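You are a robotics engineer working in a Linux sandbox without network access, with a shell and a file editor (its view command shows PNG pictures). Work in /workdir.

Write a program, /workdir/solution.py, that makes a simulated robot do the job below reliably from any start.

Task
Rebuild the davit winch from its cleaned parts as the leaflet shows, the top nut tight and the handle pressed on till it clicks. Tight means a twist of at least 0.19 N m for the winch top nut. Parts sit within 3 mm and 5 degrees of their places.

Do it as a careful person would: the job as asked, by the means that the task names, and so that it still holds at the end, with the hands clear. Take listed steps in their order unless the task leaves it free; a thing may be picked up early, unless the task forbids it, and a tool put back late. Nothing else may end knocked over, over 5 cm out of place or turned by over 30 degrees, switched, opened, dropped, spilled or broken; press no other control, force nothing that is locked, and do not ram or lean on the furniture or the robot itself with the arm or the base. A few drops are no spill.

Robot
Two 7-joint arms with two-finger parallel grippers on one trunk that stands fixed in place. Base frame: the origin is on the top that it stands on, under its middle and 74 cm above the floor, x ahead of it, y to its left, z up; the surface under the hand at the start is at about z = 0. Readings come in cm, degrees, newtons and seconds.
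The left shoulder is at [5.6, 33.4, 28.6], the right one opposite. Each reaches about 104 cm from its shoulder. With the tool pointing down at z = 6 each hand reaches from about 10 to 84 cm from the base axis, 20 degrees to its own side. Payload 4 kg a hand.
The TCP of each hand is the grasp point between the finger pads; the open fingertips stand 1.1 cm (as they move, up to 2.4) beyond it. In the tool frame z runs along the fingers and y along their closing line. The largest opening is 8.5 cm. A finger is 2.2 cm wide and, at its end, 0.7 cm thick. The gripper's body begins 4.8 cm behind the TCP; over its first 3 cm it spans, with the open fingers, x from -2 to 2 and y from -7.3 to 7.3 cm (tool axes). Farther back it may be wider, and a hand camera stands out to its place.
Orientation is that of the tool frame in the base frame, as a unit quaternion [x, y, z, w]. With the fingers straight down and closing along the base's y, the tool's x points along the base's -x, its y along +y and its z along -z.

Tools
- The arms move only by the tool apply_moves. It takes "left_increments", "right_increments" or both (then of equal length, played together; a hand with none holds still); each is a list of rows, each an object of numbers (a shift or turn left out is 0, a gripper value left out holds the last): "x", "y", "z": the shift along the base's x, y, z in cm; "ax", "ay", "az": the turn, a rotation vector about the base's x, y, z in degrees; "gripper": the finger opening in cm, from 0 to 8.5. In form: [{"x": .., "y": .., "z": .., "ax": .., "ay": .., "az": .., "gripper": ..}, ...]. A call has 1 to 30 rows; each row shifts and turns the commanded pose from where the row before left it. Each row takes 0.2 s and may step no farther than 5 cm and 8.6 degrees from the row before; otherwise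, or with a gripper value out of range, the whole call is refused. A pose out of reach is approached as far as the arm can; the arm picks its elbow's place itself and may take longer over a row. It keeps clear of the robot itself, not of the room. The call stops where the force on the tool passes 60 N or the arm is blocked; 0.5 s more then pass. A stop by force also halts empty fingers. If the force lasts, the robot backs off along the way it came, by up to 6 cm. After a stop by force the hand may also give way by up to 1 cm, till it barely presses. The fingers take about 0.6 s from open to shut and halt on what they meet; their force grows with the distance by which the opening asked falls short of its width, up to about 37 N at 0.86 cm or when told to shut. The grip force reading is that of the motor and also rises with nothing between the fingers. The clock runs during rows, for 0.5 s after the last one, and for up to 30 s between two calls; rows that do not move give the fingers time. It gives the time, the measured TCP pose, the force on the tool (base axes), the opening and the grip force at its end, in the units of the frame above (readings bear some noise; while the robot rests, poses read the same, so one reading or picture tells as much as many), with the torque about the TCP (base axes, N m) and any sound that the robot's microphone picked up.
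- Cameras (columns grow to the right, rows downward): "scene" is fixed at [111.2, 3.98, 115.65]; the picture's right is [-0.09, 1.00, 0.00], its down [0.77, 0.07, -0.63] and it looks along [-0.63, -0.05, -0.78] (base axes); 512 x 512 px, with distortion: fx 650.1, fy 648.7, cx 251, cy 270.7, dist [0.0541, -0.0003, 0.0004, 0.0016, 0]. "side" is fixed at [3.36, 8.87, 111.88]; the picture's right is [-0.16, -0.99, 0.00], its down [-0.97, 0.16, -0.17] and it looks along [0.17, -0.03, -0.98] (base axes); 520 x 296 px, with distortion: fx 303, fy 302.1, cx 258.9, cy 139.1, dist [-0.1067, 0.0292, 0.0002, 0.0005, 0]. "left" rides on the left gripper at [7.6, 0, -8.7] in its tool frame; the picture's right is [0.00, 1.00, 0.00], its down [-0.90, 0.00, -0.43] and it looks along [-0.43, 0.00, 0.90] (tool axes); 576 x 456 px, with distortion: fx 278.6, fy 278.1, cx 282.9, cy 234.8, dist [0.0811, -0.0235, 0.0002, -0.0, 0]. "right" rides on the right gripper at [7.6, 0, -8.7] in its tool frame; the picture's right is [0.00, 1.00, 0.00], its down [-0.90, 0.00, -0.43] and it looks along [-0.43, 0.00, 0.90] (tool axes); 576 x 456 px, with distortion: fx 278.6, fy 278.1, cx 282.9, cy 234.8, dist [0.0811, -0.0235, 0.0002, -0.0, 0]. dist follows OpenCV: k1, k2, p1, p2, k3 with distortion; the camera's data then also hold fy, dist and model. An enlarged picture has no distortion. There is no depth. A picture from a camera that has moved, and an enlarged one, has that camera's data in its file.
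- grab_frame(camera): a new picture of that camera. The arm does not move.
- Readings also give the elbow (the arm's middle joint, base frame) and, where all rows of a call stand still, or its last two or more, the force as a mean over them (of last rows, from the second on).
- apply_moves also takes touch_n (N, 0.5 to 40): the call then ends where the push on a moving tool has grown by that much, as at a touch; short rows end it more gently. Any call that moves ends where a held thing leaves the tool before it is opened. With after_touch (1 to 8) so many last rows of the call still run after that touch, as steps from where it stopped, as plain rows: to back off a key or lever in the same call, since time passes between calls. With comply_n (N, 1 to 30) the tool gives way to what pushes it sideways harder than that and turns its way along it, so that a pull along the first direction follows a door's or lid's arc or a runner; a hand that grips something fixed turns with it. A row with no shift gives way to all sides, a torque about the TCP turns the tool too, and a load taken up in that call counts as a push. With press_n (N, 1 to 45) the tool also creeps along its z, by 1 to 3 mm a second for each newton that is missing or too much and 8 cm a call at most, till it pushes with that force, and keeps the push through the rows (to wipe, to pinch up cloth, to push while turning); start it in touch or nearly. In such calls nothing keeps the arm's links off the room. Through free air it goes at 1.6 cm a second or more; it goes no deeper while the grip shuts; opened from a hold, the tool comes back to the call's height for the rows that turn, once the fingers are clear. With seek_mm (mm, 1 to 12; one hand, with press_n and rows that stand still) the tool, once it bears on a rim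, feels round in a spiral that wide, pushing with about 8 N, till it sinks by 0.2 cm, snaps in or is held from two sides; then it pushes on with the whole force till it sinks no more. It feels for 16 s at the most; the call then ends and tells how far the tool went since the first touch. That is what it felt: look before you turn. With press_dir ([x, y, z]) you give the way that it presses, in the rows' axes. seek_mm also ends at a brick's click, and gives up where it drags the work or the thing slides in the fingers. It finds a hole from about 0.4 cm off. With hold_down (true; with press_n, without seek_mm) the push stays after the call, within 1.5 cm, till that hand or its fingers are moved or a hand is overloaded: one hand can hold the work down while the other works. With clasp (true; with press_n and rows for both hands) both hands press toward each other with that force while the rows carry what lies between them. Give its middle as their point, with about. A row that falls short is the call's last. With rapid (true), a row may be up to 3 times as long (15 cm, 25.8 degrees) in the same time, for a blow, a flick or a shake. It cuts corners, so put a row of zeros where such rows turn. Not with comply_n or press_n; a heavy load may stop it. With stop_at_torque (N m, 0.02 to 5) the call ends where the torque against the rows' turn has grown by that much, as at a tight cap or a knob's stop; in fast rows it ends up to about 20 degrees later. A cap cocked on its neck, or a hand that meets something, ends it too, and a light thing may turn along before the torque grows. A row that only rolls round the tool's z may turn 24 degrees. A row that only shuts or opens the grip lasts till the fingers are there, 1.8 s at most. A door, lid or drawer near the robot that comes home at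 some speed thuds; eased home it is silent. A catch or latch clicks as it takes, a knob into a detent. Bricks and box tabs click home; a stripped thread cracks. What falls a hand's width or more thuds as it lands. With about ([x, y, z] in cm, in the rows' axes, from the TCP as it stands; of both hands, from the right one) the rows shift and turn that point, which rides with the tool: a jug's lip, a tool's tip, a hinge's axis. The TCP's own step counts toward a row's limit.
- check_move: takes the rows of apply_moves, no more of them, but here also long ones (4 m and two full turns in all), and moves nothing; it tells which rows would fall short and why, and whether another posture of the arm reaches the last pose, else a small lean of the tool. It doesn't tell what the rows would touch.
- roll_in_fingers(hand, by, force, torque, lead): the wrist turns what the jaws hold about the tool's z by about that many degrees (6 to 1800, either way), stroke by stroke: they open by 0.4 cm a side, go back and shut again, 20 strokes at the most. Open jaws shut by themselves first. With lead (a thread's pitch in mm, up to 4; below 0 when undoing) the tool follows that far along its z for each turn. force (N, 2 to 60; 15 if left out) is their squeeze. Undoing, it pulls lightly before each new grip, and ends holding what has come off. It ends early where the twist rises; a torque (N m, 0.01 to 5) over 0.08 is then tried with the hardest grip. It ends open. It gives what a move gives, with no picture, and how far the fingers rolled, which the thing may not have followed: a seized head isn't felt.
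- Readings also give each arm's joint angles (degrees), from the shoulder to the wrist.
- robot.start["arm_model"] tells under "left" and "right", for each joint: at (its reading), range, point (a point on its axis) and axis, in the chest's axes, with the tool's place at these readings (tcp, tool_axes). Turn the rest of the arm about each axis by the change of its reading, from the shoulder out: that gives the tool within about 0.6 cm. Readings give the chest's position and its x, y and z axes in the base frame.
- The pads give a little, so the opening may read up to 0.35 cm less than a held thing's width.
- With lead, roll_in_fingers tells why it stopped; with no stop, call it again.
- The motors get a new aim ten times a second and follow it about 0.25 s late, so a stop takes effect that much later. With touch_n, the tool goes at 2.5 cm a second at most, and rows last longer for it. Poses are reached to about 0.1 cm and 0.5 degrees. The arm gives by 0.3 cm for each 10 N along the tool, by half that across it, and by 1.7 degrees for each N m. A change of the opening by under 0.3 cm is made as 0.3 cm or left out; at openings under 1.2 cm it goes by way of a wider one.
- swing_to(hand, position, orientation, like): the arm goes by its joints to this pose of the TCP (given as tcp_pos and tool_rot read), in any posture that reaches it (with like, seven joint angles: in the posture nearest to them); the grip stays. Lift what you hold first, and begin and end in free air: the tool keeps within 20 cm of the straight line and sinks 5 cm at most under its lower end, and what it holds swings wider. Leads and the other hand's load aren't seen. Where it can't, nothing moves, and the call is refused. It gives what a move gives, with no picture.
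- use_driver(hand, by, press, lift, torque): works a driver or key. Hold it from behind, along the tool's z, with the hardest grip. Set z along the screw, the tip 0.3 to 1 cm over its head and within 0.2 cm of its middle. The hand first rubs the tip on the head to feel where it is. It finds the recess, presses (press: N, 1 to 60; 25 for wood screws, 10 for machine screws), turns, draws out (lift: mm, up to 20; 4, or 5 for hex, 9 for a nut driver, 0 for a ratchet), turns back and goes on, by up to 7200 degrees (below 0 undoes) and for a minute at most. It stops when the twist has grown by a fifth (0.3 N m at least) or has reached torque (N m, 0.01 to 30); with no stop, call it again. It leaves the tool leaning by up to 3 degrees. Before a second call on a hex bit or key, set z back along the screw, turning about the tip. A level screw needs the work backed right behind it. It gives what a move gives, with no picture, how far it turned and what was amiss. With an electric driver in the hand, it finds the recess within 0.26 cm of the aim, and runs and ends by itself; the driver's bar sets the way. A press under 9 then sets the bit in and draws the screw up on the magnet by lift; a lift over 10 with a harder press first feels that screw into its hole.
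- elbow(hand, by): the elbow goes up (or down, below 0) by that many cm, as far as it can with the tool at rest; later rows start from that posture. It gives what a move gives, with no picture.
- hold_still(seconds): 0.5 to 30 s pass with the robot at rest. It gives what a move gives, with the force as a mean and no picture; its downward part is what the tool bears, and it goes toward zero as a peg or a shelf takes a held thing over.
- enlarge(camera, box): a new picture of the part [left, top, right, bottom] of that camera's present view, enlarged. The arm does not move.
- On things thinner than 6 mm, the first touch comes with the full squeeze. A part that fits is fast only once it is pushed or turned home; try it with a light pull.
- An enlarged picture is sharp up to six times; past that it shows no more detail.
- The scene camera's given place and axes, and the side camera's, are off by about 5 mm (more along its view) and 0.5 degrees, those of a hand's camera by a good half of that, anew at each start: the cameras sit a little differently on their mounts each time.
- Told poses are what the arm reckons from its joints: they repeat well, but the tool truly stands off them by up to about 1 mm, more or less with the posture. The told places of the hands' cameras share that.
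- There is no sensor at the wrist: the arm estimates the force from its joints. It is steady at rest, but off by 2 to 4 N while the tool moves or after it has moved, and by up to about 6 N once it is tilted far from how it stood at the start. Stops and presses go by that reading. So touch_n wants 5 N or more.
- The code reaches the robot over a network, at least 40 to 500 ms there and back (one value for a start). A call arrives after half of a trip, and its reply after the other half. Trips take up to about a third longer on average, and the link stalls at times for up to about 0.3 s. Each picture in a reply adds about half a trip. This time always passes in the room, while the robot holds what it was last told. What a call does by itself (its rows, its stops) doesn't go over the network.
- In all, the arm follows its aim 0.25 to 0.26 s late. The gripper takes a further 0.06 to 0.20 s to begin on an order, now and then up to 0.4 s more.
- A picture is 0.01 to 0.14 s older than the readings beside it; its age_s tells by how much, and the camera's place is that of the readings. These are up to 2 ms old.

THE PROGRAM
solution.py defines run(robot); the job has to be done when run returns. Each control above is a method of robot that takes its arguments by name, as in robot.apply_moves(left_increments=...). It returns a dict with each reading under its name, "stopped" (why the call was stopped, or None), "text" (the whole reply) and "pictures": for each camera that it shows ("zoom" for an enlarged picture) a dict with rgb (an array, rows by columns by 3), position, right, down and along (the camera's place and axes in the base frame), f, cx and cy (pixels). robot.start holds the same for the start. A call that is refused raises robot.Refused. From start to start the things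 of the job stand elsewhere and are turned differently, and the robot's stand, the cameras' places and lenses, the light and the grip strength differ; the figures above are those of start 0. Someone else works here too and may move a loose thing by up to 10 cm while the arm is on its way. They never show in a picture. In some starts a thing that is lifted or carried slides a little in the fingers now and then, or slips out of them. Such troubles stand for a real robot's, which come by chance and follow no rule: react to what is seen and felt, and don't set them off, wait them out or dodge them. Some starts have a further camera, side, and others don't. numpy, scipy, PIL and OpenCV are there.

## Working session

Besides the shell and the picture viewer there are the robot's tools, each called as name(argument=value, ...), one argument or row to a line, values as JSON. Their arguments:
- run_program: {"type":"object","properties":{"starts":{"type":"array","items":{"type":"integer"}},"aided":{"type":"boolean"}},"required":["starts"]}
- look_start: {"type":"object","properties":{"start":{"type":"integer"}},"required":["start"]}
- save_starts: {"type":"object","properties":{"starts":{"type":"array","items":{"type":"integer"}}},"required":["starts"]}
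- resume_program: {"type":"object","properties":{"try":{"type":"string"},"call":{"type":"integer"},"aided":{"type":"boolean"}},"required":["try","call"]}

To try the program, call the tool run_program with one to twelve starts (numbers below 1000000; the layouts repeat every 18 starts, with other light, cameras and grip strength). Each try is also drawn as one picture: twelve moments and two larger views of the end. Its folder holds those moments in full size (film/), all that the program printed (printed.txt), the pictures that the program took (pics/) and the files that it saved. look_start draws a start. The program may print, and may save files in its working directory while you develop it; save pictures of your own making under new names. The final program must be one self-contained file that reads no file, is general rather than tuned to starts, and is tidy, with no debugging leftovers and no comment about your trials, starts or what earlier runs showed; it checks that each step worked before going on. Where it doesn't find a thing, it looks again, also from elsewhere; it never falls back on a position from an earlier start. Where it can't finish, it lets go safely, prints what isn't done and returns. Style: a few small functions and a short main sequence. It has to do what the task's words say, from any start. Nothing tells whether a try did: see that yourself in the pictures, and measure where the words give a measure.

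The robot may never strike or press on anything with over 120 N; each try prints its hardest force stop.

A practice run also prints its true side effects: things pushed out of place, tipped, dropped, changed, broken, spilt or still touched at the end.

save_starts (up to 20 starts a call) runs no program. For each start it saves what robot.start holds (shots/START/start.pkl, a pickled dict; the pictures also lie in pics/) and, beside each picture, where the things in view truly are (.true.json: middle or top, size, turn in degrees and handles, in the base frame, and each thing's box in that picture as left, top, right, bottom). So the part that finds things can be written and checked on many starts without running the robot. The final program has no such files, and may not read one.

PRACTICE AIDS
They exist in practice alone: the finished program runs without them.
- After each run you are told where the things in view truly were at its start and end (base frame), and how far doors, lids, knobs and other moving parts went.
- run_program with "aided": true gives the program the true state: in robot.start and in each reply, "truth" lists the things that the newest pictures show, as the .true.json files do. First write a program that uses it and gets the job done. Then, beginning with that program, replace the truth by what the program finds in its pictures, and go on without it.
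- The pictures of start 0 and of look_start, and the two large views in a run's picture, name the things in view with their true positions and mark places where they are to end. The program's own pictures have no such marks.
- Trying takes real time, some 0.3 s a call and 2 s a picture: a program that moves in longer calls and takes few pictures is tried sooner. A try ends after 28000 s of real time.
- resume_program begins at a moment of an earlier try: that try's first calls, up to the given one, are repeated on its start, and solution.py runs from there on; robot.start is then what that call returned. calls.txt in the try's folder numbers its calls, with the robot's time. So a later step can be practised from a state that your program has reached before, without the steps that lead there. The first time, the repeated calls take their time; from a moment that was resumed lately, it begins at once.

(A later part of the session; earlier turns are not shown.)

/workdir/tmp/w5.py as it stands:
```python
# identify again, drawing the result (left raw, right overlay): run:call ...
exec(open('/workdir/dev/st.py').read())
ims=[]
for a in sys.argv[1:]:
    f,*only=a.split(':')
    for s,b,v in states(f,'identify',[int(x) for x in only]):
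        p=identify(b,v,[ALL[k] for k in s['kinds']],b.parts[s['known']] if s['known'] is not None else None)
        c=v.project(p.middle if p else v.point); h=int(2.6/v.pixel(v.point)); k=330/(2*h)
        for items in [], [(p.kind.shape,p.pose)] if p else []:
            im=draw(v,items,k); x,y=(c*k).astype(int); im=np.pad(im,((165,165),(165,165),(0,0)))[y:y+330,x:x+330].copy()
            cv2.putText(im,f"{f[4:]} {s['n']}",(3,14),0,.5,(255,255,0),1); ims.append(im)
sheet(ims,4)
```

```bash
cd /workdir && cat src/50_plan.py src/60_handling.py
```

```text
# ---------------------------------------------------------------- planning

PLAY, STEEPEST, HOVER = 0.75, 63, shift(z=6)


@dataclass
class Hold:
    """A way to hold a part: one of its equal poses, the tool's pose, the width between the pads, and a cost."""
    pose: np.ndarray
    tool: np.ndarray
    width: float
    cost: float


@dataclass
class Plan:
    """Which arm is to bring a part to which pose, and whether that is its seat. With an infinite cost, there is no way."""
    cost: float = np.inf
    arm: Arm = None
    part: Part = None
    hold: Hold = None
    goal: np.ndarray = None
    direct: bool = False

    @property
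    def grasp(self):
        return inv(self.hold.pose) @ self.hold.tool


def pads_at(point, width, tilt):
    """The tilted tool that has the lowest point of its pads at this point when they hold that width."""
    return shift(*point) @ pointing(0, tilt) @ shift(1.1 * np.sign(tilt), 0, -finger_reach(width))


def firm_holds(kind, pose):
    """The ways to hold a standing part for fitting it."""
    x, y, z = kind.grip
    yaws = kind.yaws or np.arange(0, 360, kind.period if 0 < kind.period < 30 else 15)
    return [Hold(pose, pose @ shift(x, y) @ turn(z=yaw) @ pads_at((back, 0, z + up), kind.width, tilt), kind.width, tilt / 120 + back + 9 * up)
            for yaw, tilt, back, up in product(yaws, kind.tilts, (0, 0.3), {0, max(0, 0.08 - z)})]


def righting_holds(kind, pose, floor):
    """The ways to hold a lying part so that it can be stood up. The handle is held by its knob."""
    point, width = ((15, 0, 3.5), 2.52) if kind is HANDLE else (np.subtract(kind.grip, (0, 0, 0.15)), kind.width)
    depth = min(0.4, apply(pose, (*point[:2], kind.shape.middle[2]))[2] - floor - 0.53)
    poses = [pose] if kind is HANDLE else [pose, pose @ shift(z=kind.shape.size[2]) @ turn(x=180)]
    return [Hold(pose, pose @ shift(*point - depth * pose[2, :3]) @ turn(z=np.angle(pose[2, :2] @ (1, 1j), deg=True))
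                 @ pads_at((0, 0, 0), width, 80), width, 0) for pose in poses]


def bites(tips, offsets, points):
    """How far the pads reach over the face or line that these points span, for each offset of the fingertips along x."""
    local = apply(inv(tips), np.vstack(np.linspace(points.mean(0), points, 3)) - offsets[:, None, None] * (1, 0, 0))
    return np.minimum(1.1 - abs(local[..., 0]), -local[..., 2]).max(1)


def rough_holds(kind, pose, floor):
    """The ways to pinch a part just as it lies, good enough to carry it. One on its side is best taken square."""
    core = apply(pose, np.vstack(kind.core[0]) if kind.core else kind.shape.corners)
    widths, holds = np.array([np.ptp(core[:, :2] @ polar(1, yaw + 90)) for yaw in range(180)]), []
    for yaw in widths.argmin() + np.arange(0, 360, 15):
        width, points = widths[yaw % 180], apply(turn(z=-yaw), core)
        middle = (points.min(0) + points.max(0)) / 2
        sides = [points[side * (points - middle)[:, 1] > width / 2 - 0.05] for side in (1, -1)]
        skew = max(0, max(side[:, 0].min() for side in sides) - min(side[:, 0].max() for side in sides)) / width
        cornered = lean_of(pose) > 45 and width > widths[np.arange(yaw - 20, yaw + 21) % 180].min() + 0.12
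        for tilt, depth in product((0, 12, -12, 26, -26, 38, -42, 52), (0.45, 0.1) if skew < 0.5 else ()):
            height = max(middle[2] - depth, floor + min(0.2, kind.shape.size[2] / 5)) + 1.1 * abs(np.sin(np.radians(tilt)))
            tips, offsets = shift(*middle[:2], height) @ pointing(0, tilt), np.arange(-3, 3, 0.05)
            bite = np.minimum(*(bites(tips, offsets, side) for side in sides))
            good = np.flatnonzero(bite > 0.2)
            for index in np.unique(np.percentile(good, (0, 25, 50, 75, 100)).astype(int)) if len(good) else []:
                tool = turn(z=yaw) @ shift(offsets[index]) @ tips @ shift(z=-finger_reach(width))
                holds.append(Hold(pose, tool, width, 5 * skew + 6 * cornered + abs(tilt) / 60 + 3 * tightness(bite[index], 1.1)))
    return holds


def placing(kind, target, grasp):
    """The tool's pose that sets a part on the target; one that is held from its side comes down on an edge."""
    tool = target @ grasp
    if 180 - lean_of(tool) < STEEPEST:
        return tool
    tool = shift(*tool[:3, 3]) @ pointing(yaw_of(tool), STEEPEST)
    return shift(z=target[2, 3] - apply(tool @ inv(grasp), kind.shape.corners)[:, 2].min()) @ tool


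class Planner:
    """Works out how one part can be moved among all the other things, but for those that are taken to be gone."""

    def __init__(self, bench, part, gone=()):
        self.bench, self.part, self.kind = bench, part, part.kind
        self.cloud, self.efforts = bench.cloud(part, *gone), {}
        step = next((step for step in STEPS[STEPS.index(bench.step):] if step.kind is part.kind), bench.step)
        self.goal = bench.base @ shift(z=step.short) @ step.seat

    def crowding(self, tool, grasp, width):
        """How near the hand comes to things while its fingers close on that width; infinite if it hits them."""
        spans = np.sort([*finger_boxes(width), *finger_boxes(width + PLAY), *HAND_BOXES], axis=2)
        fingers = np.arange(len(spans)) < len(spans) - len(HAND_BOXES)
        corners = apply(tool, [corner for span in spans for corner in product(*span)])
        heights = (corners[:, 2] - self.bench.floor(corners)).reshape(-1, 8).min(1)
        own = apply(inv(grasp), self.kind.shape.cloud)
        near = np.vstack([apply(inv(tool), self.cloud), own[abs(own[:, 1]) > width / 2 + 0.3]])
        near = near[((near > spans[..., 0].min(0) - 2) & (near < spans[..., 1].max(0) + 2)).all(1), None]
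        outside = np.maximum(spans[..., 0] - near, near - spans[..., 1]).clip(0)
        gaps = np.minimum(np.sqrt((outside ** 2).sum(2).min(0, initial=99)), heights + 0.1)
        tight, close = gaps[fingers].min(), gaps[~fingers].min()
        if tight < 0.1 or close < 0.4:
            return np.inf
        return 4 * tightness(tight, 0.6) + 3 * tightness(close, 2)

    def effort(self, arm, tool, hold):
        key = arm, *tool.round(2).ravel()
        if key not in self.efforts:
            strain = arm.posture(tool, at_height(tool, max(arm.carry, tool[2, 3] + 8)))[0]
            failures = sum(other is arm and norm(difference(tool, failed) * (5, 5, 5, 1, 1, 1)) < 20 for other, failed in self.bench.failures)
            strain += (0, 3, 6, np.inf)[min(failures, 3)]
            self.efforts[key] = strain + (strain < np.inf and self.crowding(tool, inv(hold.pose) @ hold.tool, hold.width))
        return self.efforts[key]

    def easiest(self, holds, targets):
        """The easiest plan with one of these holds that ends on one of the targets, each given with a further cost."""
        picks = [(self.effort(arm, hold.tool, hold) + hold.cost + 0.5 * (arm is not self.bench.arm)
                  + min(1, norm(difference(arm.pose, HOVER @ hold.tool)) / 30), arm, hold)
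                 for arm, hold in product(self.bench.arms, holds if targets else [])]
        best = Plan()
        for (cost, arm, hold), (target, further) in product(sorted(picks, key=itemgetter(0)), targets):
            if cost + further < best.cost:
                grasp = inv(hold.pose) @ hold.tool
                place = placing(self.kind, target, grasp)
                total = cost + further + self.effort(arm, place, hold) + abs(wrap(yaw_of(place) - yaw_of(hold.tool))) / 360
                if total < best.cost:
                    best = Plan(total, arm, self.part, hold, place @ inv(grasp))
        return best

    def to_seat(self, pose=None):
        """A plan that takes the part straight to its seat, from where it is or from that pose."""
        pose = self.part.pose if pose is None else pose
        seats = [(self.goal @ turn(z=yaw), 0) for yaw in np.arange(0, 360, self.kind.period or 15)]
        return replace(self.easiest(firm_holds(self.kind, pose) if lean_of(pose) < 45 else [], seats), direct=True)

    def to_free_place(self, holds, rest):
        """A plan that leaves the part resting in this way on a free place, from which it can be fitted once it stands."""
        shape, others, plan = self.kind.shape, cKDTree(self.cloud[:, :2]), Plan()
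        spots = [self.bench.base @ shift(x, y) for x in range(-10, 13, 2) for y in range(-32, 33, 2)]
        spots.sort(key=lambda spot: 0.04 * abs(norm(spot[:3, 3] - self.part.middle) - 8)
                   - min(6 + shape.size[0] / 2, others.query(spot[:2, 3])[0]))
        standing, detour = levelled(rest, 0), 1 if lean_of(rest) < 45 else 12
        for spot in spots[:60:10]:
            places = [spot @ turn(z=yaw) for yaw in range(0, 360, 30)]
            onward = [detour + self.to_seat(place @ standing).cost for place in places[:12 if self.kind.yaws else 1]]
            plan = self.easiest(holds, [(place @ rest, cost) for place, cost in zip(places, onward * 12)
                                        if others.query(apply(place @ rest, shape.cloud)[:, :2])[0].min() > 1.2])
            if plan.arm:
                break
        return plan

    def upright(self):
        """A plan that stands a lying part up."""
        kind, pose = self.kind, self.part.pose
        if lean_of(pose) < 45:
            return Plan()
        return self.to_free_place(righting_holds(kind, pose, self.bench.floor(self.part.middle)), shift(*-kind.shape.middle[:2]))

    def aside(self):
        """A plan that carries the part to a free place just as it lies."""
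        kind, pose, middle = self.kind, self.part.pose, self.part.middle
        rest = shift(*-middle[:2], -apply(pose, kind.shape.corners)[:, 2].min()) @ pose
        return self.to_free_place(rough_holds(kind, pose, self.bench.floor(middle)), rest)


def best_plan(bench, parts, gone=()):
    """The best plan for one of these parts: straight to its seat, or else by way of a free place."""
    best, planners = Plan(), [Planner(bench, part, gone) for part in parts]
    for way, enough in (Planner.to_seat, 8), (Planner.upright, 14), (Planner.aside, np.inf):
        for planner in planners:
            plan = way(planner)
            plan.cost += 5 * (not planner.part.sure)
            best = min(best, plan, key=lambda plan: plan.cost)
        if best.cost < enough:
            break
    return best


def choose(bench):
    """The best plan for the next part, or else one that takes another part out of its way."""
    kind = bench.step.kind
    parts, seat = bench.loose(kind), apply(bench.base @ bench.step.seat, (0, 0, 0))
    wanted, plan, gone = cKDTree([seat] + [part.middle for part in parts]), best_plan(bench, parts), []
    others = sorted((part for part in bench.parts if not part.seated and part.kind is not kind),
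                    key=lambda part: wanted.query(part.middle)[0] - part.kind.shape.size[2])[:5]
    while others and not plan.arm:
        gone.append(others.pop(0))
        if best_plan(bench, parts, gone).arm:
            plan = Planner(bench, gone.pop()).aside()
    if not plan.arm:
        bench.parts = [part for part in bench.parts if part.sure and part not in parts]
        raise Trouble(f"no {kind.name} is within reach")
    return plan


# ---------------------------------------------------------------- handling

THREAD_PITCH, NUT_TWIST, STROKE = 2.0, 0.26, 170  # mm, N m, degrees


def approach(bench):
    """Go above a part and look at it again, until the plan for it holds."""
    plan = choose(bench)
    for _ in range(5):
        log_plan(bench, plan)  # DEV
        arm, part, tool = bench.use(plan.arm), plan.part, plan.hold.tool
        arm.travel(HOVER @ tool, tool)
        arm.grip(plan.hold.width + PLAY)
        look_again(bench, arm, part)
        plan = choose(bench)
        change = difference(tool, plan.hold.tool)
        if plan.arm is arm and plan.part is part and norm(change[:3]) < 1.2 and norm(change[3:]) < 20:
            return plan
    raise Trouble(f"no steady way to the {part.kind.name} was found")


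def pick_up(plan):
    """Take the part from just below the hand and lift it."""
    arm, hold, name = plan.arm, plan.hold, plan.part.kind.name
    above = shift(*2.2 * (hold.pose[:3, 2] if lean_of(hold.pose) < 45 else np.array([0, 0, 1]))) @ hold.tool
    if abs(arm.opening - hold.width - PLAY) > 0.3:
        arm.grip(hold.width + PLAY)
    if arm.move(above, step=1, touch_n=14):
        arm.settle(above)
        arm.move(hold.tool, step=0.6, touch_n=9)
    if norm(difference(arm.pose, hold.tool)[:3]) > 0.3:
        raise Trouble(f"the fingers met something at the {name}")
    arm.load = Load(plan.part, inv(arm.pose) @ hold.pose, hold.width, arm.pose)
    arm.grip(0)
    log('  gripped', arm.opening, hold.width)  # DEV
    if not 0.9 < arm.opening < hold.width + 0.2:
        raise Trouble(f"the {name} sits askew in the fingers")
    arm.move(above, step=1, touch_n=25)
    if arm.reply["stopped"]:
        raise Trouble(f"the {name} is stuck")
    arm.rise()


def let_go(arm):
    """Open the fingers a little and lift them off the part."""
    load, arm.load = arm.load, None
    load.part.pose = arm.pose @ load.pose
    arm.grip(load.width + PLAY)
    arm.move(shift(z=2.5) @ arm.pose, step=1)


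def set_down(arm, tool):
    """Set the held part down with the tool in that pose."""
    part = arm.load.part
    arm.travel(shift(z=3) @ tool, tool)
    for _ in range(3):
        if arm.pose[2, 3] > tool[2, 3] + 0.5:
            arm.move(shift(z=-0.2) @ tool, step=0.5, touch_n=7)
    let_go(arm)
    if lean_of(part.pose) < 45:
        part.pose = levelled(part.pose, apply(part.pose, part.kind.shape.corners)[:, 2].min())


def held_sighting(view, arm):
    """The held part in the picture. If it is not where it was gripped, it may have slid or swung between the pads."""
    kind, pads, found = arm.load.part.kind, shift(z=finger_reach(arm.load.width) - 0.5), []
    for drop, ahead, swing in product((0, 0.4, 0.8), (0, 0.3, -0.3), (0, 10, -10)):
        pose = shift(z=-drop) @ arm.pose @ shift(ahead) @ pads @ turn(y=swing) @ inv(pads) @ arm.load.pose
        found.append(sighting(view, kind, pose, (0.3, 0.15, 3, 5), 0.2, 0.9 if found else 1.0))
        if found[0].support > SURE:
            break
    return surest(found)


def measure_held(bench, arm):
    """Measure how the part sits in the hand. Returns how far the pedestal seems shifted from here."""
    load, part = arm.load, arm.load.part
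    shape = part.kind.shape
    arm.rest()
    part.pose = arm.pose @ load.pose
    view = arm.look(apply(part.pose, (0, 0, shape.size[2] * 0.8)), 2 * shape.size[1] + 7)
    dump(bench, 'held', index=bench.parts.index(part), pose=load.pose)  # DEV
    seen = held_sighting(view, arm)
    log_held(bench, view, part, seen)  # DEV
    if seen.support < 0.3:
        raise Trouble(f"the {part.kind.name} is not seen in the fingers")
    part.pose, load.pose = seen.pose, inv(arm.pose) @ seen.pose
    view.screens += [(other.kind.shape, other.pose) for other in bench.parts if other.seated or other is part]
    base = fit(view, PEDESTAL.shape, bench.base, (0.1, 0.02, 0.02, 0.3))
    log('  base', difference(bench.base, base), support(view, PEDESTAL.shape, base))  # DEV
    return base @ inv(bench.base)


def line_up(bench, arm, goal):
    """Bring the held part just over its pin or shaft. Returns the tool's pose for the goal."""
    top = TRAY_TOP + bench.step.top
    arm.travel(at_height(goal, top + 1.2) @ inv(arm.load.pose), goal @ inv(arm.load.pose))
    tool = measure_held(bench, arm) @ goal @ inv(arm.load.pose)
    arm.settle(shift(z=top + 0.5 - goal[2, 3]) @ tool)
    return tool


def lower(bench, arm, goal):
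    """Lower the held part over its pin or shaft, until it rests at the goal."""
    arm.clicked = False
    for _ in range(4):
        tool = line_up(bench, arm, goal)
        arm.move(shift(z=-0.25) @ tool, step=0.5, touch_n=14)
        log('  lowered', difference(tool, arm.pose), arm.force)  # DEV
        if arm.pose[2, 3] - tool[2, 3] < 0.4:
            return
    raise Trouble(f"the {arm.load.part.kind.name} does not go on")


def screw_down(arm, seat):
    """Turn the nut down its thread until a fresh grip with the full twist moves it no more.

    After each stroke the hand turns back, and is set level with the nut again.
    """
    nut, height = (arm.pose @ arm.load.pose)[:3, 3], arm.pose[2, 3]
    lowest = height - nut[2] + seat[2, 3] + 0.1
    for _ in range(30):
        arm.read(arm.robot.roll_in_fingers(hand=arm.name, by=STROKE, lead=THREAD_PITCH, torque=NUT_TWIST))
        log('  rolled', arm.robot.n, arm.pose[:3, 3] - (*nut[:2], height), arm.opening, arm.joints[6], arm.reply['fingers rolled'], arm.reply['stopped'], arm.reply.get('heard', ''))  # DEV
        rolled = arm.reply["fingers rolled"]
        if "torque" in (arm.reply["stopped"] or "") and rolled < 20 and arm.opening > NUT.width:
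            return
        height = max(lowest, height - rolled * THREAD_PITCH / 3600)
        back = np.clip(arm.side * arm.joints[6] + STROKE / 2, 0, 175)
        arm.grip(NUT.width + 1.5)
        arm.settle(shift(*nut[:2], height) @ pointing(yaw_of(arm.pose) + back, 0))
    raise Trouble("the top nut does not get tight")


def press_home(arm, hub):
    """Press on the handle's hub with shut fingers, harder each time, until it clicks."""
    tool = shift(*apply(hub, (0, 0, 1.7 + finger_reach(0)))) @ pointing(yaw_of(arm.pose), 0)
    arm.grip(0)
    arm.settle(shift(z=1.5) @ tool)
    for limit in {"touch_n": 25}, {"touch_n": 40}, {}:
        if not arm.clicked:
            arm.move(shift(z=-4) @ tool, step=0.2, **limit)
            log('  pressed', arm.robot.n, limit, arm.pose[:3, 3] - tool[:3, 3], arm.clicked)  # DEV
    arm.move(shift(z=4) @ tool)
    if not arm.clicked:
        raise Trouble("the handle does not click")


def check_seat(bench, arm, part, seat):
    """Look whether the part sits on its seat."""
    part.pose = seat
    arm.rest()
    look_again(bench, arm, part)
    miss, period = difference(seat, part.pose), part.kind.period
    twist = abs((miss[5] + period / 2) % period - period / 2) if period > 30 else 0
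    log('RESULT', bench.robot.n, part.kind.name, miss, versus(bench, part, part.kind))  # DEV
    if norm(miss[:2]) > 0.3 or miss[2] > 0.3 or lean_of(part.pose) > 5 or twist > 4:
        raise Trouble(f"the {part.kind.name} does not sit right")
    part.pose = seat


def mount(bench, plan):
    """Fit the held part. One that slips out on the way may still have come down on its seat."""
    arm, part, seat = plan.arm, plan.part, shift(z=-bench.step.short) @ plan.goal
    try:
        lower(bench, arm, plan.goal)
        if part.kind is NUT:
            screw_down(arm, seat)
        let_go(arm)
        arm.move(shift(z=4) @ arm.pose)
    except Lost as lost:
        log('LOST', lost, 'call', bench.robot.n, arm.pose[:3, 3])  # DEV
        let_go(arm)
        arm.travel(HOVER @ plan.goal @ plan.grasp)
    check_seat(bench, arm, part, seat)
    if part.kind is HANDLE:
        press_home(arm, seat)
    part.seated = True


def recover(bench):
    """Free the working hand after a mishap: what it still holds goes back to where it was taken."""
    arm = bench.arm
    bench.failures.append((arm, arm.aim))
    if arm.load and norm(difference(arm.pose, arm.load.origin)[:3]) > 0.5 and arm.opening > 0.5:
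        with suppress(Trouble):
            set_down(arm, arm.load.origin)
    if arm.load:
        bench.parts.remove(arm.load.part)
        let_go(arm)
    arm.rise()


def do_step(bench, step):
    """Bring a part to its seat, by way of a free place if need be. Big parts are kept track of, as they may be in the way."""
    bench.step, bench.failures = step, []
    for arm in bench.arms:
        arm.carry = CARRY_OVER_HANDLE if step.kind is HANDLE else CARRY
    for _ in range(16):
        try:
            wanted = set(BIG_KINDS) - {part.kind for part in bench.parts} | {step.kind}
            if any(map(bench.lacks, wanted)):
                survey(bench, wanted, bench.arm.pose[:3, 3])
            plan = approach(bench)
            pick_up(plan)
            if plan.direct:
                return mount(bench, plan)
            set_down(plan.arm, plan.goal @ plan.grasp)
        except Trouble as trouble:
            log('TROUBLE', trouble, 'call', bench.robot.n)  # DEV
            dump(bench, 'trouble')  # DEV
            recover(bench)
    raise Trouble(f"the {step.kind.name} could not be fitted")


def run(robot):
    robot = Rec(robot)  # DEV
    bench, undone = Bench(robot), list(STEPS)
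    try:
        get_bearings(bench)
        survey(bench, SMALL_KINDS + BIG_KINDS, apply(bench.base, (0, 40, 0)))
        log_survey(bench)  # DEV
        while undone:
            do_step(bench, undone[0])
            undone.pop(0)
        print("The winch is rebuilt: the top nut is tight and the handle has clicked.")
    except Trouble as trouble:
        print(f"Stopped: {trouble}. Not fitted: {', '.join(step.kind.name for step in undone)}.")
    for arm in bench.arms:
        with suppress(Trouble):
            arm.park()
```

```bash
cd /workdir && cat src/20_shapes.py src/30_views.py
```

```text
# ---------------------------------------------------------------- shapes

def circle(radius, z, at=(0, 0), sides=48):
    angles = np.arange(sides) * 2 * np.pi / sides
    return np.c_[at[0] + radius * np.cos(angles), at[1] + radius * np.sin(angles), np.full(sides, z)]


def polar(radius, angle):
    return radius * np.array([np.cos(np.radians(angle)), np.sin(np.radians(angle))])


def rod(*profile, at=(0, 0), sides=48):
    """A turned body from (radius, z) pairs, as convex solids given by two outlines each."""
    loops = [circle(radius, z, at, sides) for radius, z in profile]
    return list(zip(loops, loops[1:]))


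def slab(outline, low, high, pose=np.eye(4)):
    return [tuple(apply(pose, [(x, y, z) for x, y in outline]) for z in (low, high))]


def box(xs, ys, zs, pose=np.eye(4)):
    (x0, x1), (y0, y1) = sorted(xs), sorted(ys)
    return slab([(x0, y0), (x1, y0), (x1, y1), (x0, y1)], *zs, pose)


def beads(starts, ends, spacing):
    """Evenly spread points on segments, with their directions, segment numbers and true spacing."""
    lengths = norm(ends - starts, axis=1)
    marks = np.r_[0, np.cumsum(lengths)]
    count = max(10, int(marks[-1] / spacing))
    along = (np.arange(count) + 0.5) * marks[-1] / count
    index = np.searchsorted(marks, along) - 1
    directions = (ends - starts)[index] / lengths[index, None]
    return starts[index] + directions * (along - marks[index])[:, None], directions, index, marks[-1] / count


class Shape:
    """Convex solids with bores, and the edges that they show to a camera.

    A bore is (x, y, radius). Marks are further closed outlines to look for, and faint ones
    those that show less well. Of a plain shape's outlines only these two sorts count.
    """

    def __init__(self, solids, bores=(), marks=(), faint=(), plain=False, spacing=0.14):
        self.solids, self.bores = solids, bores
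        self.corners = np.vstack([loop for solid in solids for loop in solid])
        self.size = np.ptp(self.corners, axis=0)
        self.middle = self.corners.min(0) + self.size / 2
        loops = [(loop, 1.0) for loop in marks] + [(loop, 0.5) for loop in faint]
        planes, edges = [], []
        for low, high in solids:
            sides = np.cross(np.roll(low, -1, 0) - low, high - low)
            normals = np.vstack([sides / norm(sides, axis=1)[:, None], (0, 0, -1), (0, 0, 1)])
            planes.append(np.c_[normals, -(normals * np.vstack([low, low[0], high[0]])).sum(1)])
            points, directions, index, gap = beads(low, high, 2 * spacing)
            edges.append((points, directions, normals[index], normals[(index - 1) % len(low)], 0.5 * gap))
            for loop, weight in ((high, 1.0), (low, 0.5)):
                if not plain and not any(loop is known for known, _ in loops):
                    loops.append((loop, weight))
        for loop, weight in loops:
            points, directions, _, gap = beads(loop, np.roll(loop, -1, 0), spacing)
            edges.append((points, directions, directions, -directions, weight * gap))
        self.planes = np.vstack(planes)
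        self.firsts = np.cumsum([0] + [len(group) for group in planes[:-1]])
        self.points, self.directions, *self.faces = (np.vstack([e[i] for e in edges]) for i in range(4))
        self.weights = np.concatenate([np.full(len(e[0]), e[4]) for e in edges])
        self.sharp = (self.faces[0] * self.faces[1]).sum(1) < 0.8
        self.cloud = self.points[np.unique(np.round(self.points / 0.3), axis=0, return_index=True)[1]]

    def hides(self, points, eye):
        """Which points the shape hides from the eye, all in its own frame.

        A ray crosses a plane where its length from the point is a certain multiple of its length from the eye.
        """
        planes, near = self.planes + (0, 0, 0, 0.012), np.c_[points, np.ones(len(points))].astype(np.float32)
        heights = planes @ (*eye, 1) + 1e-9
        enter, leave = (pick.reduceat(near @ np.where(sign * heights > 0, -planes.T / heights, [[0], [0], [0], [other]]).astype(np.float32),
                                      self.firsts, axis=1).clip(0) for pick, sign, other in ((np.maximum, -1, 0), (np.minimum, 1, 1e6)))
        rows, columns = np.nonzero(enter < leave)
        ends = [(points[rows, :2] + ratio[rows, columns, None] * eye[:2]) / (1 + ratio[rows, columns, None]) for ratio in (enter, leave)]
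        hit = np.ones(len(rows), bool)
        for x, y, radius in self.bores:
            hit &= np.maximum(*(length(end - (x, y)) for end in ends)) > radius + 0.01
        return np.bincount(rows[hit], minlength=len(points)) > 0

    def encloses(self, points):
        """Whether any of the points lies well inside the shape."""
        return np.maximum.reduceat(points @ self.planes[:, :3].T + self.planes[:, 3], self.firsts, axis=1).min() < -0.3

    def edges(self, eye):
        """The edge points seen from the eye, with their directions and the lengths that they count for."""
        rays = (eye - self.points) / length(eye - self.points)[:, None]
        facing = [(rays * face).sum(1) > 0 for face in self.faces]
        breadth = 1 - (rays * self.directions).sum(1) ** 2
        index = np.flatnonzero((self.sharp | (facing[0] != facing[1])) & (breadth > 0.05))
        index = index[~self.hides(self.points[index], eye)]
        return self.points[index], self.directions[index], (self.weights * breadth)[index]


def tube(radius, height, bore, mouth, bands=()):
    rims = [circle(mouth, height)] + ([circle(bore, height + bore - mouth)] if mouth > bore + 0.07 else [])
    return Shape(rod((radius, 0), (radius, height)), [(0, 0, mouth)], rims + [circle(radius, z) for z in bands], [circle(bore, 0)])


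def gear(tips, roots, bore, count, height=1.4, foot=0.325):
    flanks = (roots, -foot), (tips, -0.145), (tips, 0.145), (roots, foot)
    teeth = [slab([polar(radius, (k + part) * 360 / count) for radius, part in flanks], 0, height)[0] for k in range(count)]
    low, high = map(np.vstack, zip(*teeth))
    return Shape(rod((roots, 0), (roots, height), sides=24) + teeth, [(0, 0, bore)],
                 [high, circle(bore, height)], [low, circle(bore, 0)], True, 0.1)


PIN_RING = 3.25
PAWL_SEATS = [turn(z=48 + 120 * k) @ shift(3.39, 0, 0.4) @ turn(z=102.3) for k in range(3)]


def pedestal_shape():
    solids = box((-7.5, 7.5), (-7.5, 7.5), (0, 0.83))
    solids += rod((6.17, 0.83), (6.17, 1.37)) + rod((5.46, 1.37), (5.46, 1.97))
    solids += rod((1.2, 1.97), (1.2, 12.33), (1.06, 12.48)) + rod((0.9, 12.48), (0.9, 14.15), (0.78, 14.3))
    solids += rod((0.655, 14.3), (0.655, 15.65), (0.524, 15.8), sides=8)
    for k in range(3):
        solids += rod((0.4, 1.97), (0.4, 4.12), (0.27, 4.27), at=polar(PIN_RING, 120 * k), sides=24)
    bolts = [circle(0.255, 1.62, polar(5.865, 30 + 60 * k)) for k in range(6)]
    return Shape(solids, marks=bolts, spacing=0.25)


def carrier_shape():
    solids = rod((4.49, 0), (4.49, 0.4)) + rod((1.76, 0.4), (1.76, 1.85))
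    for seat in PAWL_SEATS:
        solids += rod((0.25, 0.4), (0.25, 1.45), (0.12, 1.6), at=seat[:2, 3], sides=16)
        solids += [rib for side in (1, -1) for rib in box((0.74, 1.57), (0.58 * side, 0.76 * side), (0, 0.39), seat)]
    holes = [(*polar(PIN_RING, 120 * k), 0.44) for k in range(3)]
    rims = [circle(1.34, 1.85), circle(1.24, 1.75)] + [circle(r, 0.4, (x, y)) for x, y, r in holes] * 2
    return Shape(solids, [(0, 0, 1.34)] + holes, rims, spacing=0.2)


def pawl_shape():
    outline = [(1.83, 0.285)] + [polar(0.585, angle) for angle in np.linspace(80, 280, 17)] + [(1.83, -0.285)]
    return Shape(slab(outline, 0, 1.4), [(0, 0, 0.283)], [circle(0.283, 1.4)] * 2, [circle(0.283, 0)], spacing=0.1)


def drum_shape():
    solids = rod((5.3, 0), (5.3, 3.2), (4.9, 4.3), (2.4, 5.6), (2.4, 9.3), (2.92, 9.7), (2.92, 10.3), (2.75, 10.46))
    marks = [circle(1.81, 10.46), circle(2.75, 10.46), circle(2.92, 10.3)]
    return Shape(solids, [(0, 0, 1.81)], marks, [circle(5.3, 0), circle(5.2, 3.6)], True, 0.25)


def handle_shape():
    bar = [np.array([(1, bevel - 0.9, z), (14, bevel - 0.71, z), (14, 0.71 - bevel, z), (1, 0.9 - bevel, z)])
           for z, bevel in ((0.45, 0), (1.25, 0), (1.37, 0.11))]
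    hub, foot = rod((1.29, 0), (1.29, 1.68)), rod((1.15, 0), (1.15, 1.5), at=(15, 0))
    knob = rod((1.0, 1.5), (1.26, 2.7), (1.26, 6.5), (1.05, 7.3), (0.85, 7.4), at=(15, 0))
    marks = [hub[0][1], bar[2], *[circle(0.675, 1.7, sides=8)] * 2]
    faint = [hub[0][0], bar[0], bar[1], *foot[0], knob[-1][0]]
    return Shape(hub + list(zip(bar, bar[1:])) + foot + knob, [(0, 0, 0.66)], marks, faint, True, 0.2)


def finger_reach(opening):
    """How far the fingertips stand beyond the TCP."""
    return np.sqrt(5.7 ** 2 - (opening / 2 - 0.6) ** 2) - 3.3


def finger_boxes(opening):
    half, tip = opening / 2, finger_reach(opening)
    links = [(1.1, 0, 0.7, 3.75, 0), (0.75, 0.7, 1.35, 4, 0.6), (1.45, 0, 3.2, 5.6, 3.75), (2, 0, 3.9, 7.5, 5.2)]
    return [((-x, x), (side * (half + inner), side * min(half + outer, 7.3)), (tip - back, tip - front))
            for x, inner, outer, back, front in links for side in (1, -1)]


# The hand with its camera, and the gap between them through which the camera sees the fingers.
HAND_BOXES = [((-2, 2), (-7.3, 7.3), (-9.8, -4.8)), ((-3.8, 3.8), (-4.6, 4.6), (-14, -9.8)),
              ((-4.6, 4.6), (-4.6, 4.6), (-30, -14)), ((-5.8, -3.2), (-1.7, 1.7), (-12, -8.2)),
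              ((6.4, 10.3), (-2, 2), (-12.3, -8.2)), ((3.7, 7), (-1, 1), (-13, -10)),
              ((3.7, 8), (-4.6, 4.6), (-17, -13.8)), ((2, 6.4), (-1, 1), (-8.2, -6.8))]
HAND_CORNERS = np.array([corner for spans in HAND_BOXES for corner in product(*spans)])


# ---------------------------------------------------------------- pictures

MARGIN = 185


def grain(colours):
    """The edges of an image as complex numbers: twice their normal's angle, and a size that tends to 1."""
    slope = cv2.Sobel(colours, -1, 0, 1) / 4 + 1j * cv2.Sobel(colours, -1, 1, 0) / 4
    floor = 6 + 0.08 * colours.mean(2)
    return (slope ** 2).sum(2) / ((abs(slope) ** 2).sum(2) + floor ** 2)


class View:
    """A hand camera's enlarged picture round a point, with the shapes that stand in its way."""

    def __init__(self, arm, picture, point):
        self.arm, self.point = arm, np.array(point, float)
        self.image = cv2.GaussianBlur(picture["rgb"].astype(np.float32), (0, 0), 0.8)
        self.size = np.array(self.image.shape[1::-1])
        self.focal, self.centre = picture["f"], np.array([picture["cx"], picture["cy"]])
        self.told = shift(*picture["position"])
        axes = np.array([picture["right"], picture["down"], picture["along"]])
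        self.told[:3, :3] = Rotation.from_matrix(axes.T).as_matrix()
        fingers = Shape([solid for spans in finger_boxes(arm.opening) for solid in box(*spans)], spacing=5)
        self.screens = [(fingers, arm.pose)]
        self.cover([])

    @property
    def camera(self):
        return self.told @ self.arm.mount

    @property
    def eye(self):
        return self.camera[:3, 3]

    def project(self, points):
        local = apply(inv(self.camera), points)
        return local[..., :2] / local[..., 2:].clip(1) * self.focal + self.centre

    def ground(self, pixels, z):
        """The points at that height which these pixels show."""
        rays = (pixels - self.centre) / self.focal @ self.camera[:3, :2].T + self.camera[:3, 2]
        return self.eye + rays * (z - self.eye[2]) / rays[..., 2:].clip(None, -0.1)

    def pixel(self, point):
        """The size of a pixel at that point."""
        return apply(inv(self.camera), point)[2] / self.focal

    def shows(self, points):
        pixels = self.project(points)
        seen = ((pixels > 3) & (pixels < self.size - 4)).all(1)
        for shape, pose in self.screens:
            seen &= ~shape.hides(apply(inv(pose), points), apply(inv(pose), self.eye))
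        return seen

    def sample(self, columns, rows):
        return cv2.remap(self.image, np.float32(columns), np.float32(rows), cv2.INTER_LINEAR, borderMode=cv2.BORDER_REPLICATE)

    def screen(self, things, points):
        """Allow for those of the placed shapes that hide some of these points."""
        self.screens += [(shape, pose) for shape, pose in things
                         if shape.hides(apply(inv(pose), points), apply(inv(pose), self.eye)).any()]

    def cover(self, things, decks=True):
        """Leave these placed shapes out of all searching; of decks, which may bear a part, perhaps only the outline."""
        free = np.ones(self.size[::-1], np.uint8)
        for shape, pose in things:
            for solid in shape.solids:
                loops, size = self.project(apply(pose, solid)).astype(np.int32), np.ptp(np.vstack(solid), axis=0)
                if decks or size[1] < 8 or size[2] > 1:
                    cv2.fillConvexPoly(free, cv2.convexHull(np.vstack(loops)), 0)
                else:
                    cv2.polylines(free, loops, True, 0)
        self.free, self.maps = cv2.erode(free, np.ones((9, 9)), borderValue=0), {}

    @cached_property
    def cell(self):
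        return np.clip(1.5 * self.pixel(self.point), 0.06, 0.15)

    @cached_property
    def grid(self):
        """The x and y of the cells of a map that covers the picture."""
        corners = np.array([self.ground(self.size * corner, self.point[2])[:2] for corner in product((0, 1), repeat=2)])
        middle, cell = self.point[:2], self.cell
        low, high = np.maximum(corners.min(0), middle - 250 * cell), np.minimum(corners.max(0), middle + 250 * cell)
        return np.stack(np.meshgrid(*map(np.arange, low, high, (cell, cell)), indexing="ij"), axis=2)

    def edge_map(self, z, slant):
        """How clearly, from 0 to 255, an edge runs at that slant through each cell, if it lies at that height."""
        if z not in self.maps:
            pixels = self.project(np.dstack([self.grid, np.full(self.grid.shape[:2], z)]))
            free = cv2.remap(self.free, pixels.astype(np.float32), None, cv2.INTER_NEAREST)
            self.maps[z] = free * grain(cv2.GaussianBlur(self.sample(*np.moveaxis(pixels, 2, 0)), (0, 0), 0.5))
        if (z, slant) not in self.maps:
            match = (-self.maps[z] * np.exp(-2j * np.radians(slant))).real.clip(0, 1).astype(np.float32) ** 2
            self.maps[z, slant] = np.pad(np.rint(255 * cv2.GaussianBlur(match, (0, 0), 0.6)).astype(np.uint8), MARGIN)
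        return self.maps[z, slant]

    def edges_near(self, points, directions, spread):
        """Across each projected edge: its normal, the nearest step in colour, and how clear that is."""
        pixels = self.project(points)
        along = self.project(points + 0.01 * directions) - pixels
        along /= length(along)[:, None] + 1e-9
        across = along[:, ::-1] * (1, -1)
        offsets = np.arange(-np.ceil(3 * spread) - 2, np.ceil(3 * spread) + 2.1, 0.5)
        line = pixels[:, :, None] + across[:, :, None] * offsets
        left, middle, right = (self.sample(*(line + k * along[:, :, None]).swapaxes(0, 1)) for k in (-1, 0, 1))
        colours = (left + middle + right) / 3
        steps = length(colours[:, 4:] - colours[:, :-4])
        before, step, after = steps[:, :-2], steps[:, 1:-1], steps[:, 2:]
        peak = (step > before) & (step >= after)
        places = offsets[3:-3] + 0.25 * peak * (before - after) / np.minimum(before + after - 2 * step, -1e-6)
        floor = np.hypot(5 + colours @ np.float32([0.02] * 3), 1.5 * length(left - right))[:, 3:-3]
        clear = peak * step ** 2 / (step ** 2 + floor ** 2) * np.exp(-0.5 * (places / spread) ** 2)
        best = np.arange(len(points)), clear.argmax(1)
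        return across, pixels + across * places[best][:, None], clear[best]


def visible_edges(view, shape, pose):
    """The shape's edges in the picture, in its own frame, and their share of all its edges."""
    points, directions, weights = shape.edges(apply(inv(pose), view.eye))
    seen = view.shows(apply(pose, points))
    return points[seen], directions[seen], weights[seen], weights[seen].sum() / weights.sum()


def support(view, shape, pose):
    """How well the picture bears out the shape's edges in all directions, from 0 to 1.

    A lying part may show no more than a rectangle, as any corner does, so it has to be borne out on all its sides.
    """
    points, directions, weights, share = visible_edges(view, shape, pose)
    if share < 0.1:
        return 0.0
    spread = max(1.0, 0.025 / view.pixel(pose[:3, 3]))
    across, pixels, clear = view.edges_near(apply(pose, points), directions @ pose[:3, :3].T, spread)
    mean = np.average(clear, weights=weights)
    slants, sides = (across @ (1, 1j)) ** 2, np.exp(1j * np.angle((pixels - np.average(pixels, 0, weights)) @ (1, 1j)))
    slanted, lopsided = (abs(np.average((clear - mean) * ways, weights=weights)) for ways in (slants, sides))
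    return (mean - slanted - (lean_of(pose) > 45) * 1.3 * max(0, lopsided - 0.05)) * min(1, share / 0.4)


def fit(view, shape, guess, slack, reach=0.15):
    """The pose that lays the shape's edges on the picture's.

    Slack tells how far off the guess may be sideways, in height, in lean and in yaw,
    and reach how far from it the edges are looked for.
    """
    pose, slack = guess, np.array(slack, float)[[0, 0, 1, 2, 2, 3]]
    widest = max(2.0, reach / view.pixel(guess[:3, 3]))
    for number, spread in enumerate(np.geomspace(widest, 1.0, 7)):
        if number % 3 == 0:
            points, directions, weights, share = visible_edges(view, shape, pose)
        if share < 0.1:
            break
        across, targets, clear = view.edges_near(apply(pose, points), directions @ pose[:3, :3].T, spread)
        for _ in range(3):
            placed = apply(pose, points)
            local = apply(inv(view.camera), placed)
            misses = ((view.project(placed) - targets) * across).sum(1)
            slopes = np.c_[across, -(across * local[:, :2]).sum(1) / local[:, 2]] * view.focal / local[:, 2:] @ view.camera[:3, :3].T
            slopes = np.c_[slopes, np.radians(np.cross(placed - pose[:3, 3], slopes))].T
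            trust = 7 * weights * clear / (spread ** 2 + 4 * misses ** 2)
            normal = (slopes * trust) @ slopes.T + np.diag(slack ** -2)
            pull = (slopes * trust) @ misses + difference(guess, pose) / slack ** 2
            pose = nudge(pose, -np.linalg.solve(normal, pull))
    return pose


def edge_scores(view, shape, pose, eye, window):
    """How well the shape's edges, as they look from the eye, match the picture with the shape on each cell of the window."""
    points, directions, weights = shape.edges(apply(inv(pose), eye))
    picks = np.searchsorted(np.cumsum(weights), (np.arange(100) + 0.5) / 100 * weights.sum())
    points, directions = apply(pose, points[picks]), directions[picks] @ pose[:3, :3].T
    rays, levels = (eye - points) / (eye - points)[:, 2:], np.round(points[:, 2:] / 0.4) * 0.4
    slants = np.round(np.angle((directions - rays * directions[:, 2:]) @ (1, 1j, 0), deg=True) / 15).astype(int) % 12
    steps = np.round((points + rays * (levels - points[:, 2:]))[:, :2] / view.cell).astype(int) + MARGIN
    sums = np.zeros((12, *view.grid[window].shape[:2]), np.uint16)
    for (i, j), z, slant in zip(steps, levels[:, 0], slants):
        sums[slant] += view.edge_map(z, 15 * slant)[i:, j:][window]
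    turns = np.exp(2j * np.radians(np.arange(0, 180, 15))).astype(np.complex64)
    return (sums.sum(0, np.float32) - abs(np.tensordot(turns - turns[slants].mean(), sums, 1))) / (100 * 255)


def search(view, shape, rest, period, level, near=None):
    """The two likeliest poses, after their scores, of a shape that rests in this way on that level, perhaps near a point."""
    corners = apply(rest, shape.corners)
    low, high = corners.min(0), corners.max(0)
    rest = shift(*-(low + high)[:2] / 2, level - low[2]) @ rest
    eye, middle, radius = ((0, 0, 300), (0, 0), 999) if near is None else (view.eye - near * (1, 1, 0), near[:2], 2 + shape.size[0] / 5)
    cells = np.nonzero(abs(view.grid - middle).max(2) < radius)
    window, found, best = tuple(slice(index.min(initial=999), index.max(initial=-1) + 1) for index in cells), [], []
    for yaw in np.arange(0, period or 1, min(period / 3 or 1, 10, 500 * view.cell / norm((high - low)[:2]))) if len(cells[0]) else []:
        scores = edge_scores(view, shape, turn(z=yaw) @ rest, eye, window)
        peaks = np.argwhere((scores >= cv2.dilate(scores, np.ones((19, 19)))) & (scores > 0.5 * scores.max()))
        found += [(scores[i, j], view.grid[window][i, j], yaw) for i, j in peaks]
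    for score, place, yaw in sorted(found, key=itemgetter(0), reverse=True):
        if len(best) < 2 and all(norm(place - other[1]) > 1 or abs(wrap(yaw - other[2])) > 25 for other in best):
            best.append((score, place, yaw))
    return [(score, shift(*place) @ turn(z=yaw) @ rest) for score, place, yaw in best]


def busiest(view):
    """The pixel round which the most edges run in all directions, and their share of its surroundings."""
    edges = grain(view.image)
    edges *= abs(edges) ** 2 * view.free
    spread = 0.8 / view.pixel(view.point)
    total, real, imaginary = (cv2.GaussianBlur(part, (0, 0), spread) for part in (abs(edges), edges.real, edges.imag))
    _, share, _, pixel = cv2.minMaxLoc((total - np.hypot(real, imaginary)) * view.free)
    return np.array(pixel), share
```

```bash
cd /workdir && cat dev/sum.py | head -60; python3 dev/sum.py 032 | cut -c1-220 | head -120
```

```text
# short summary of runs: python3 dev/sum.py 014
import sys, glob, re
for d in sorted(glob.glob(f'/workdir/runs/{sys.argv[1]}*')):
    if not glob.glob(d + '/log.txt'): continue
    L = open(d + '/log.txt').read().splitlines()
    print('==', d.split('/')[-1], open(d + '/printed.txt').read().strip()[-230:])
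    out, last = [], ''
    for l in L:
        l = re.sub(r' +', ' ', l).strip()
        if l.startswith(('TROUBLE', 'LOST', 'SURVEY', 'SWING', 'SHORT')): out.append(l[:110] if not l.startswith(('SWING', 'SHORT')) else l[:5])
        elif l.startswith('PLAN aside'):
            k = 'aside ' + re.match(r'PLAN aside (.*?) (left|right)', l)[1]
            if k != last: out.append(k)
            last = k
        elif l.startswith('gripped'): last = ''
        elif l.startswith('RESULT'):
            m = re.match(r'RESULT (\d+) (.*?) \[(.*?)\]', l); v = [float(x) for x in m[3].split()]
            out.append(f'+{m[2].split()[0][:4]}' + (f'{v}' if max(map(abs, v[:3])) > .22 or max(map(abs, v[3:5])) > 2.5 else ''))
        elif l.startswith('rolled') and 'None' not in l: out.append('tight' if 'torque' in l else l)
        elif l.startswith('pressed'): out.append('press' + l[-5:])
    print('  ', ' | '.join(out))
== 032_start73 The winch is rebuilt: the top nut is tight and the handle has clicked.
   SURVEY 15 lacks [] call 90 | aside large gear | TROUBLE no steady way to the large gear was found call 122 | +larg | +smal | +smal | aside small gear | +smal | +carr | +pawl | aside pawl | +pawl | aside drum | aside p
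== 032_start74 The winch is rebuilt: the top nut is tight and the handle has clicked.
   SURVEY 15 lacks [] call 90 | aside large gear | +larg | +smal | +smal | aside small gear | +smal | +carr | aside pawl | TROUBLE the pawl is not in the fingers call 310 | aside pawl | +pawl | aside pawl | +pawl | aside
== 032_start75 The winch is rebuilt: the top nut is tight and the handle has clicked.
   SURVEY 15 lacks [] call 93 | +larg | +smal | +smal | +smal | +carr | +pawl | +pawl | aside pawl | TROUBLE the pawl is not in the fingers call 296 | +pawl | +bear | +spac | +bear | +drum | +top | tight | tight | +top |
== 032_start76 The winch is rebuilt: the top nut is tight and the handle has clicked.
   SURVEY 15 lacks ['drum'] call 92 | +larg | +smal | LOST the small gear is not in the fingers call 158 [30.41 8.02 22.04] | TROUBLE the small gear is not where it should be call 165 | +smal | SHORT | +smal | +carr | +p
== 032_start77 The winch is rebuilt: the top nut is tight and the handle has clicked.
   SURVEY 15 lacks [] call 98 | aside large gear | +larg | +smal | +smal | aside small gear | TROUBLE the small gear is not in the fingers call 197 | +smal | +carr | +pawl | aside pawl | aside pawl | +pawl | aside pawl |
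== 032_start78 The winch is rebuilt: the top nut is tight and the handle has clicked.
   SURVEY 15 lacks ['pawl'] call 99 | aside large gear | +larg | +smal | +smal | +smal | +carr | +pawl | aside pawl | +pawl | aside pawl | +pawl | +bear | +spac | +bear | +drum | +top | tight | tight | +top | +hand | pre
== 032_start79 The winch is rebuilt: the top nut is tight and the handle has clicked.
   SURVEY 15 lacks [] call 93 | aside large gear | +larg | +smal | +smal | aside small gear | +smal | +carr | +pawl | +pawl | aside pawl | aside pawl | +pawl | +bear | +spac | +bear | TROUBLE the drum is not in the finge
== 032_start82 The winch is rebuilt: the top nut is tight and the handle has clicked.
   SURVEY 15 lacks ['large gear'] call 98 | +larg | +smal | TROUBLE the small gear is not in the fingers call 244 | aside small gear | +smal | aside small gear | +smal | TROUBLE the carrier is not in the fingers call 357
== 032_start83 The winch is rebuilt: the top nut is tight and the handle has clicked.
   SURVEY 15 lacks [] call 94 | +larg | +smal | aside small gear | LOST the small gear is not in the fingers call 184 [31.28 3.39 22.01] | TROUBLE the small gear is not where it should be call 191 | +smal | aside small g
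== 032_start84 The winch is rebuilt: the top nut is tight and the handle has clicked.
   SURVEY 15 lacks [] call 92 | aside large gear | +larg | +smal | +smal | SHORT | +smal | +carr | +pawl | +pawl | aside pawl | aside pawl | +pawl | +bear | +spac | +bear | +drum | +top | tight | tight | +top | +hand | p
== 032_start85 The winch is rebuilt: the top nut is tight and the handle has clicked.
   SURVEY 15 lacks [] call 94 | aside large gear | +larg | +smal | +smal | SWING | +smal | LOST the carrier is not in the fingers call 243 [32.26 -0.78 21.95] | TROUBLE the carrier is not where it should be call 250 | +c
== 032_start98 The winch is rebuilt: the top nut is tight and the handle has clicked.
   SURVEY 14 lacks ['pawl'] call 99 | +larg | TROUBLE the small gear is not in the fingers call 137 | TROUBLE the fingers met something at the small gear call 156 | +smal | +smal | +smal | LOST the carrier is not in the 
```

```bash
cd /workdir && cat tmp/ed.py; cat dev/st.py; cat tmp/z9.py; cat tmp/u4.py; cat tmp/z10.py
```

```text
def sub(path, old, new):
    path = '/workdir/src/' + [f for f in __import__('os').listdir('/workdir/src') if f.startswith(path)][0]
    s = open(path).read(); assert s.count(old) == 1, (path, old, s.count(old)); open(path, 'w').write(s.replace(old, new))
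def redef(path, name, new):
    """Replace a top-level def (or a method, if name starts with spaces)."""
    import re
    path = '/workdir/src/' + [f for f in __import__('os').listdir('/workdir/src') if f.startswith(path)][0]
    s = open(path).read(); ind = name[:len(name) - len(name.lstrip())]
    m = re.search(r'^' + ind + r'def ' + name.strip() + r'\(.*\n(?:\n*' + ind + r'    .*\n)*', s, re.M); assert m, name
    open(path, 'w').write(s[:m.start()] + new.lstrip('\n') + s[m.end():])
# offline: rebuild bench and view for each dumped state
exec(open('/workdir/dev/off.py').read()); exec(open('/workdir/dev/truth.py').read())
def log(*a): print(*map(fmt, a))
def dump(*a, **k): pass
def pickles(path):
    import os
    for k in range(99):
        name = path + (str(k) if k else '')
        if k and not os.path.exists(name): return
        with open(name, 'rb') as f:
            while True:
                try: yield pickle.load(f)
                except EOFError: break
def states(folder, what=None, only=None):
    """Yields (state, bench, view): view is the last enlarged picture (identify) or the next one (held, seated)."""
    calls = list(pickles(f'/workdir/runs/{folder}/rec.pkl'))
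    start = calls[0][2]
    for p in start['pictures'].values(): p['rgb'] = cv2.imdecode(p['rgb'], 1)
    for s in pickles(f'/workdir/runs/{folder}/state.pkl'):
        if what and s['what'] != what or only and s['n'] not in only: continue
        robot = types.SimpleNamespace(start=start, n=s['n']); bench = Bench(robot); bench.base = s['base']
        bench.parts = [Part(ALL[n], p, q, d) for n, p, q, d in s['parts']]
        bench.leaflet = s['leaflet'][0]
        n = s['n']; bench.step = STEPS[s.get('step', min(14, sum(p.seated for p in bench.parts)))]
        if s['what'] == 'held' and 'step' not in s: n = next(i for i in range(n + 1, len(calls)) if calls[i][0] == 'enlarge')
        else: n = next(i for i in range(n, 0, -1) if calls[i][0] == 'enlarge')
        last = next(c[2] for c in calls[n::-1] if 'left_tcp_pos' in c[2])
        for a, m in zip(bench.arms, s['mounts']): a.read(last); a.mount = m
        bench.arm = bench.arms[s['arm'] == 'right']; robot.last = o = calls[n][2]; robot.n = n
        pic = dict(o['pictures']['zoom']); pic['rgb'] = cv2.imdecode(pic['rgb'], 1)
        view = View(bench.arms[calls[n][1]['camera'] == 'right'], pic, s['point'] if 'point' in s else bench.parts[s['index']].middle if 'index' in s else (30, 0, 1)); view.rgb = pic['rgb']
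        yield s, bench, view
exec(open('/workdir/dev/st.py').read())
_lf = log_found
def log_found(bench, view, point, resting, found, part):
    _lf(bench, view, point, resting, found, part)
    others = cKDTree(bench.cloud(*bench.loose(DRUM)))
    for e, p in sorted(found, key=lambda x: -x[0])[:4]:
        print('      ', fmt(p.support), 'raw', fmt(support(view, p.kind.shape, p.pose)), p.middle, p.pose[:3, 2], 'gap', fmt(foot_gap(bench, p.kind, p.pose)), 'near', fmt(others.query(apply(p.pose, p.kind.shape.cloud))[0].min()))
exec(open('/workdir/tmp/w5.py').read().split('\n', 2)[2])
exec(open('/workdir/dev/st.py').read())
for a in sys.argv[1:]:
    f,*only=a.split(':')
    for s,b,v in states(f,'identify',[int(x) for x in only]):
        t=time.time(); identify(b,v,[ALL[k] for k in s['kinds']],b.parts[s['known']] if s['known'] is not None else None)
import glob, re, collections, numpy as np
H = collections.defaultdict(list)
for f in glob.glob('runs/02[238]*/log.txt') + glob.glob('runs/03*/log.txt'):
    for l in open(f):
        m = re.match(r'  (found|reject) \d+ (.*?) (-?\d\.\d\d) \[.*?\] lean (\d+)', l)
        if m: H[m[2], 'L' if int(m[4]) > 45 else 'lean' if int(m[4]) > 1 else 'up'].append(float(m[3]))
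print(' ' * 22, ' '.join(f'{x:4.2f}' for x in np.arange(0.05, 0.9, 0.05)))
for k in sorted(H): print(f'{k[0]:14}{k[1]:8}', ' '.join(f'{n:4d}' if n else '   .' for n in np.histogram(H[k], np.arange(0.05, 0.95, 0.05) - 1e-6)[0]))
```

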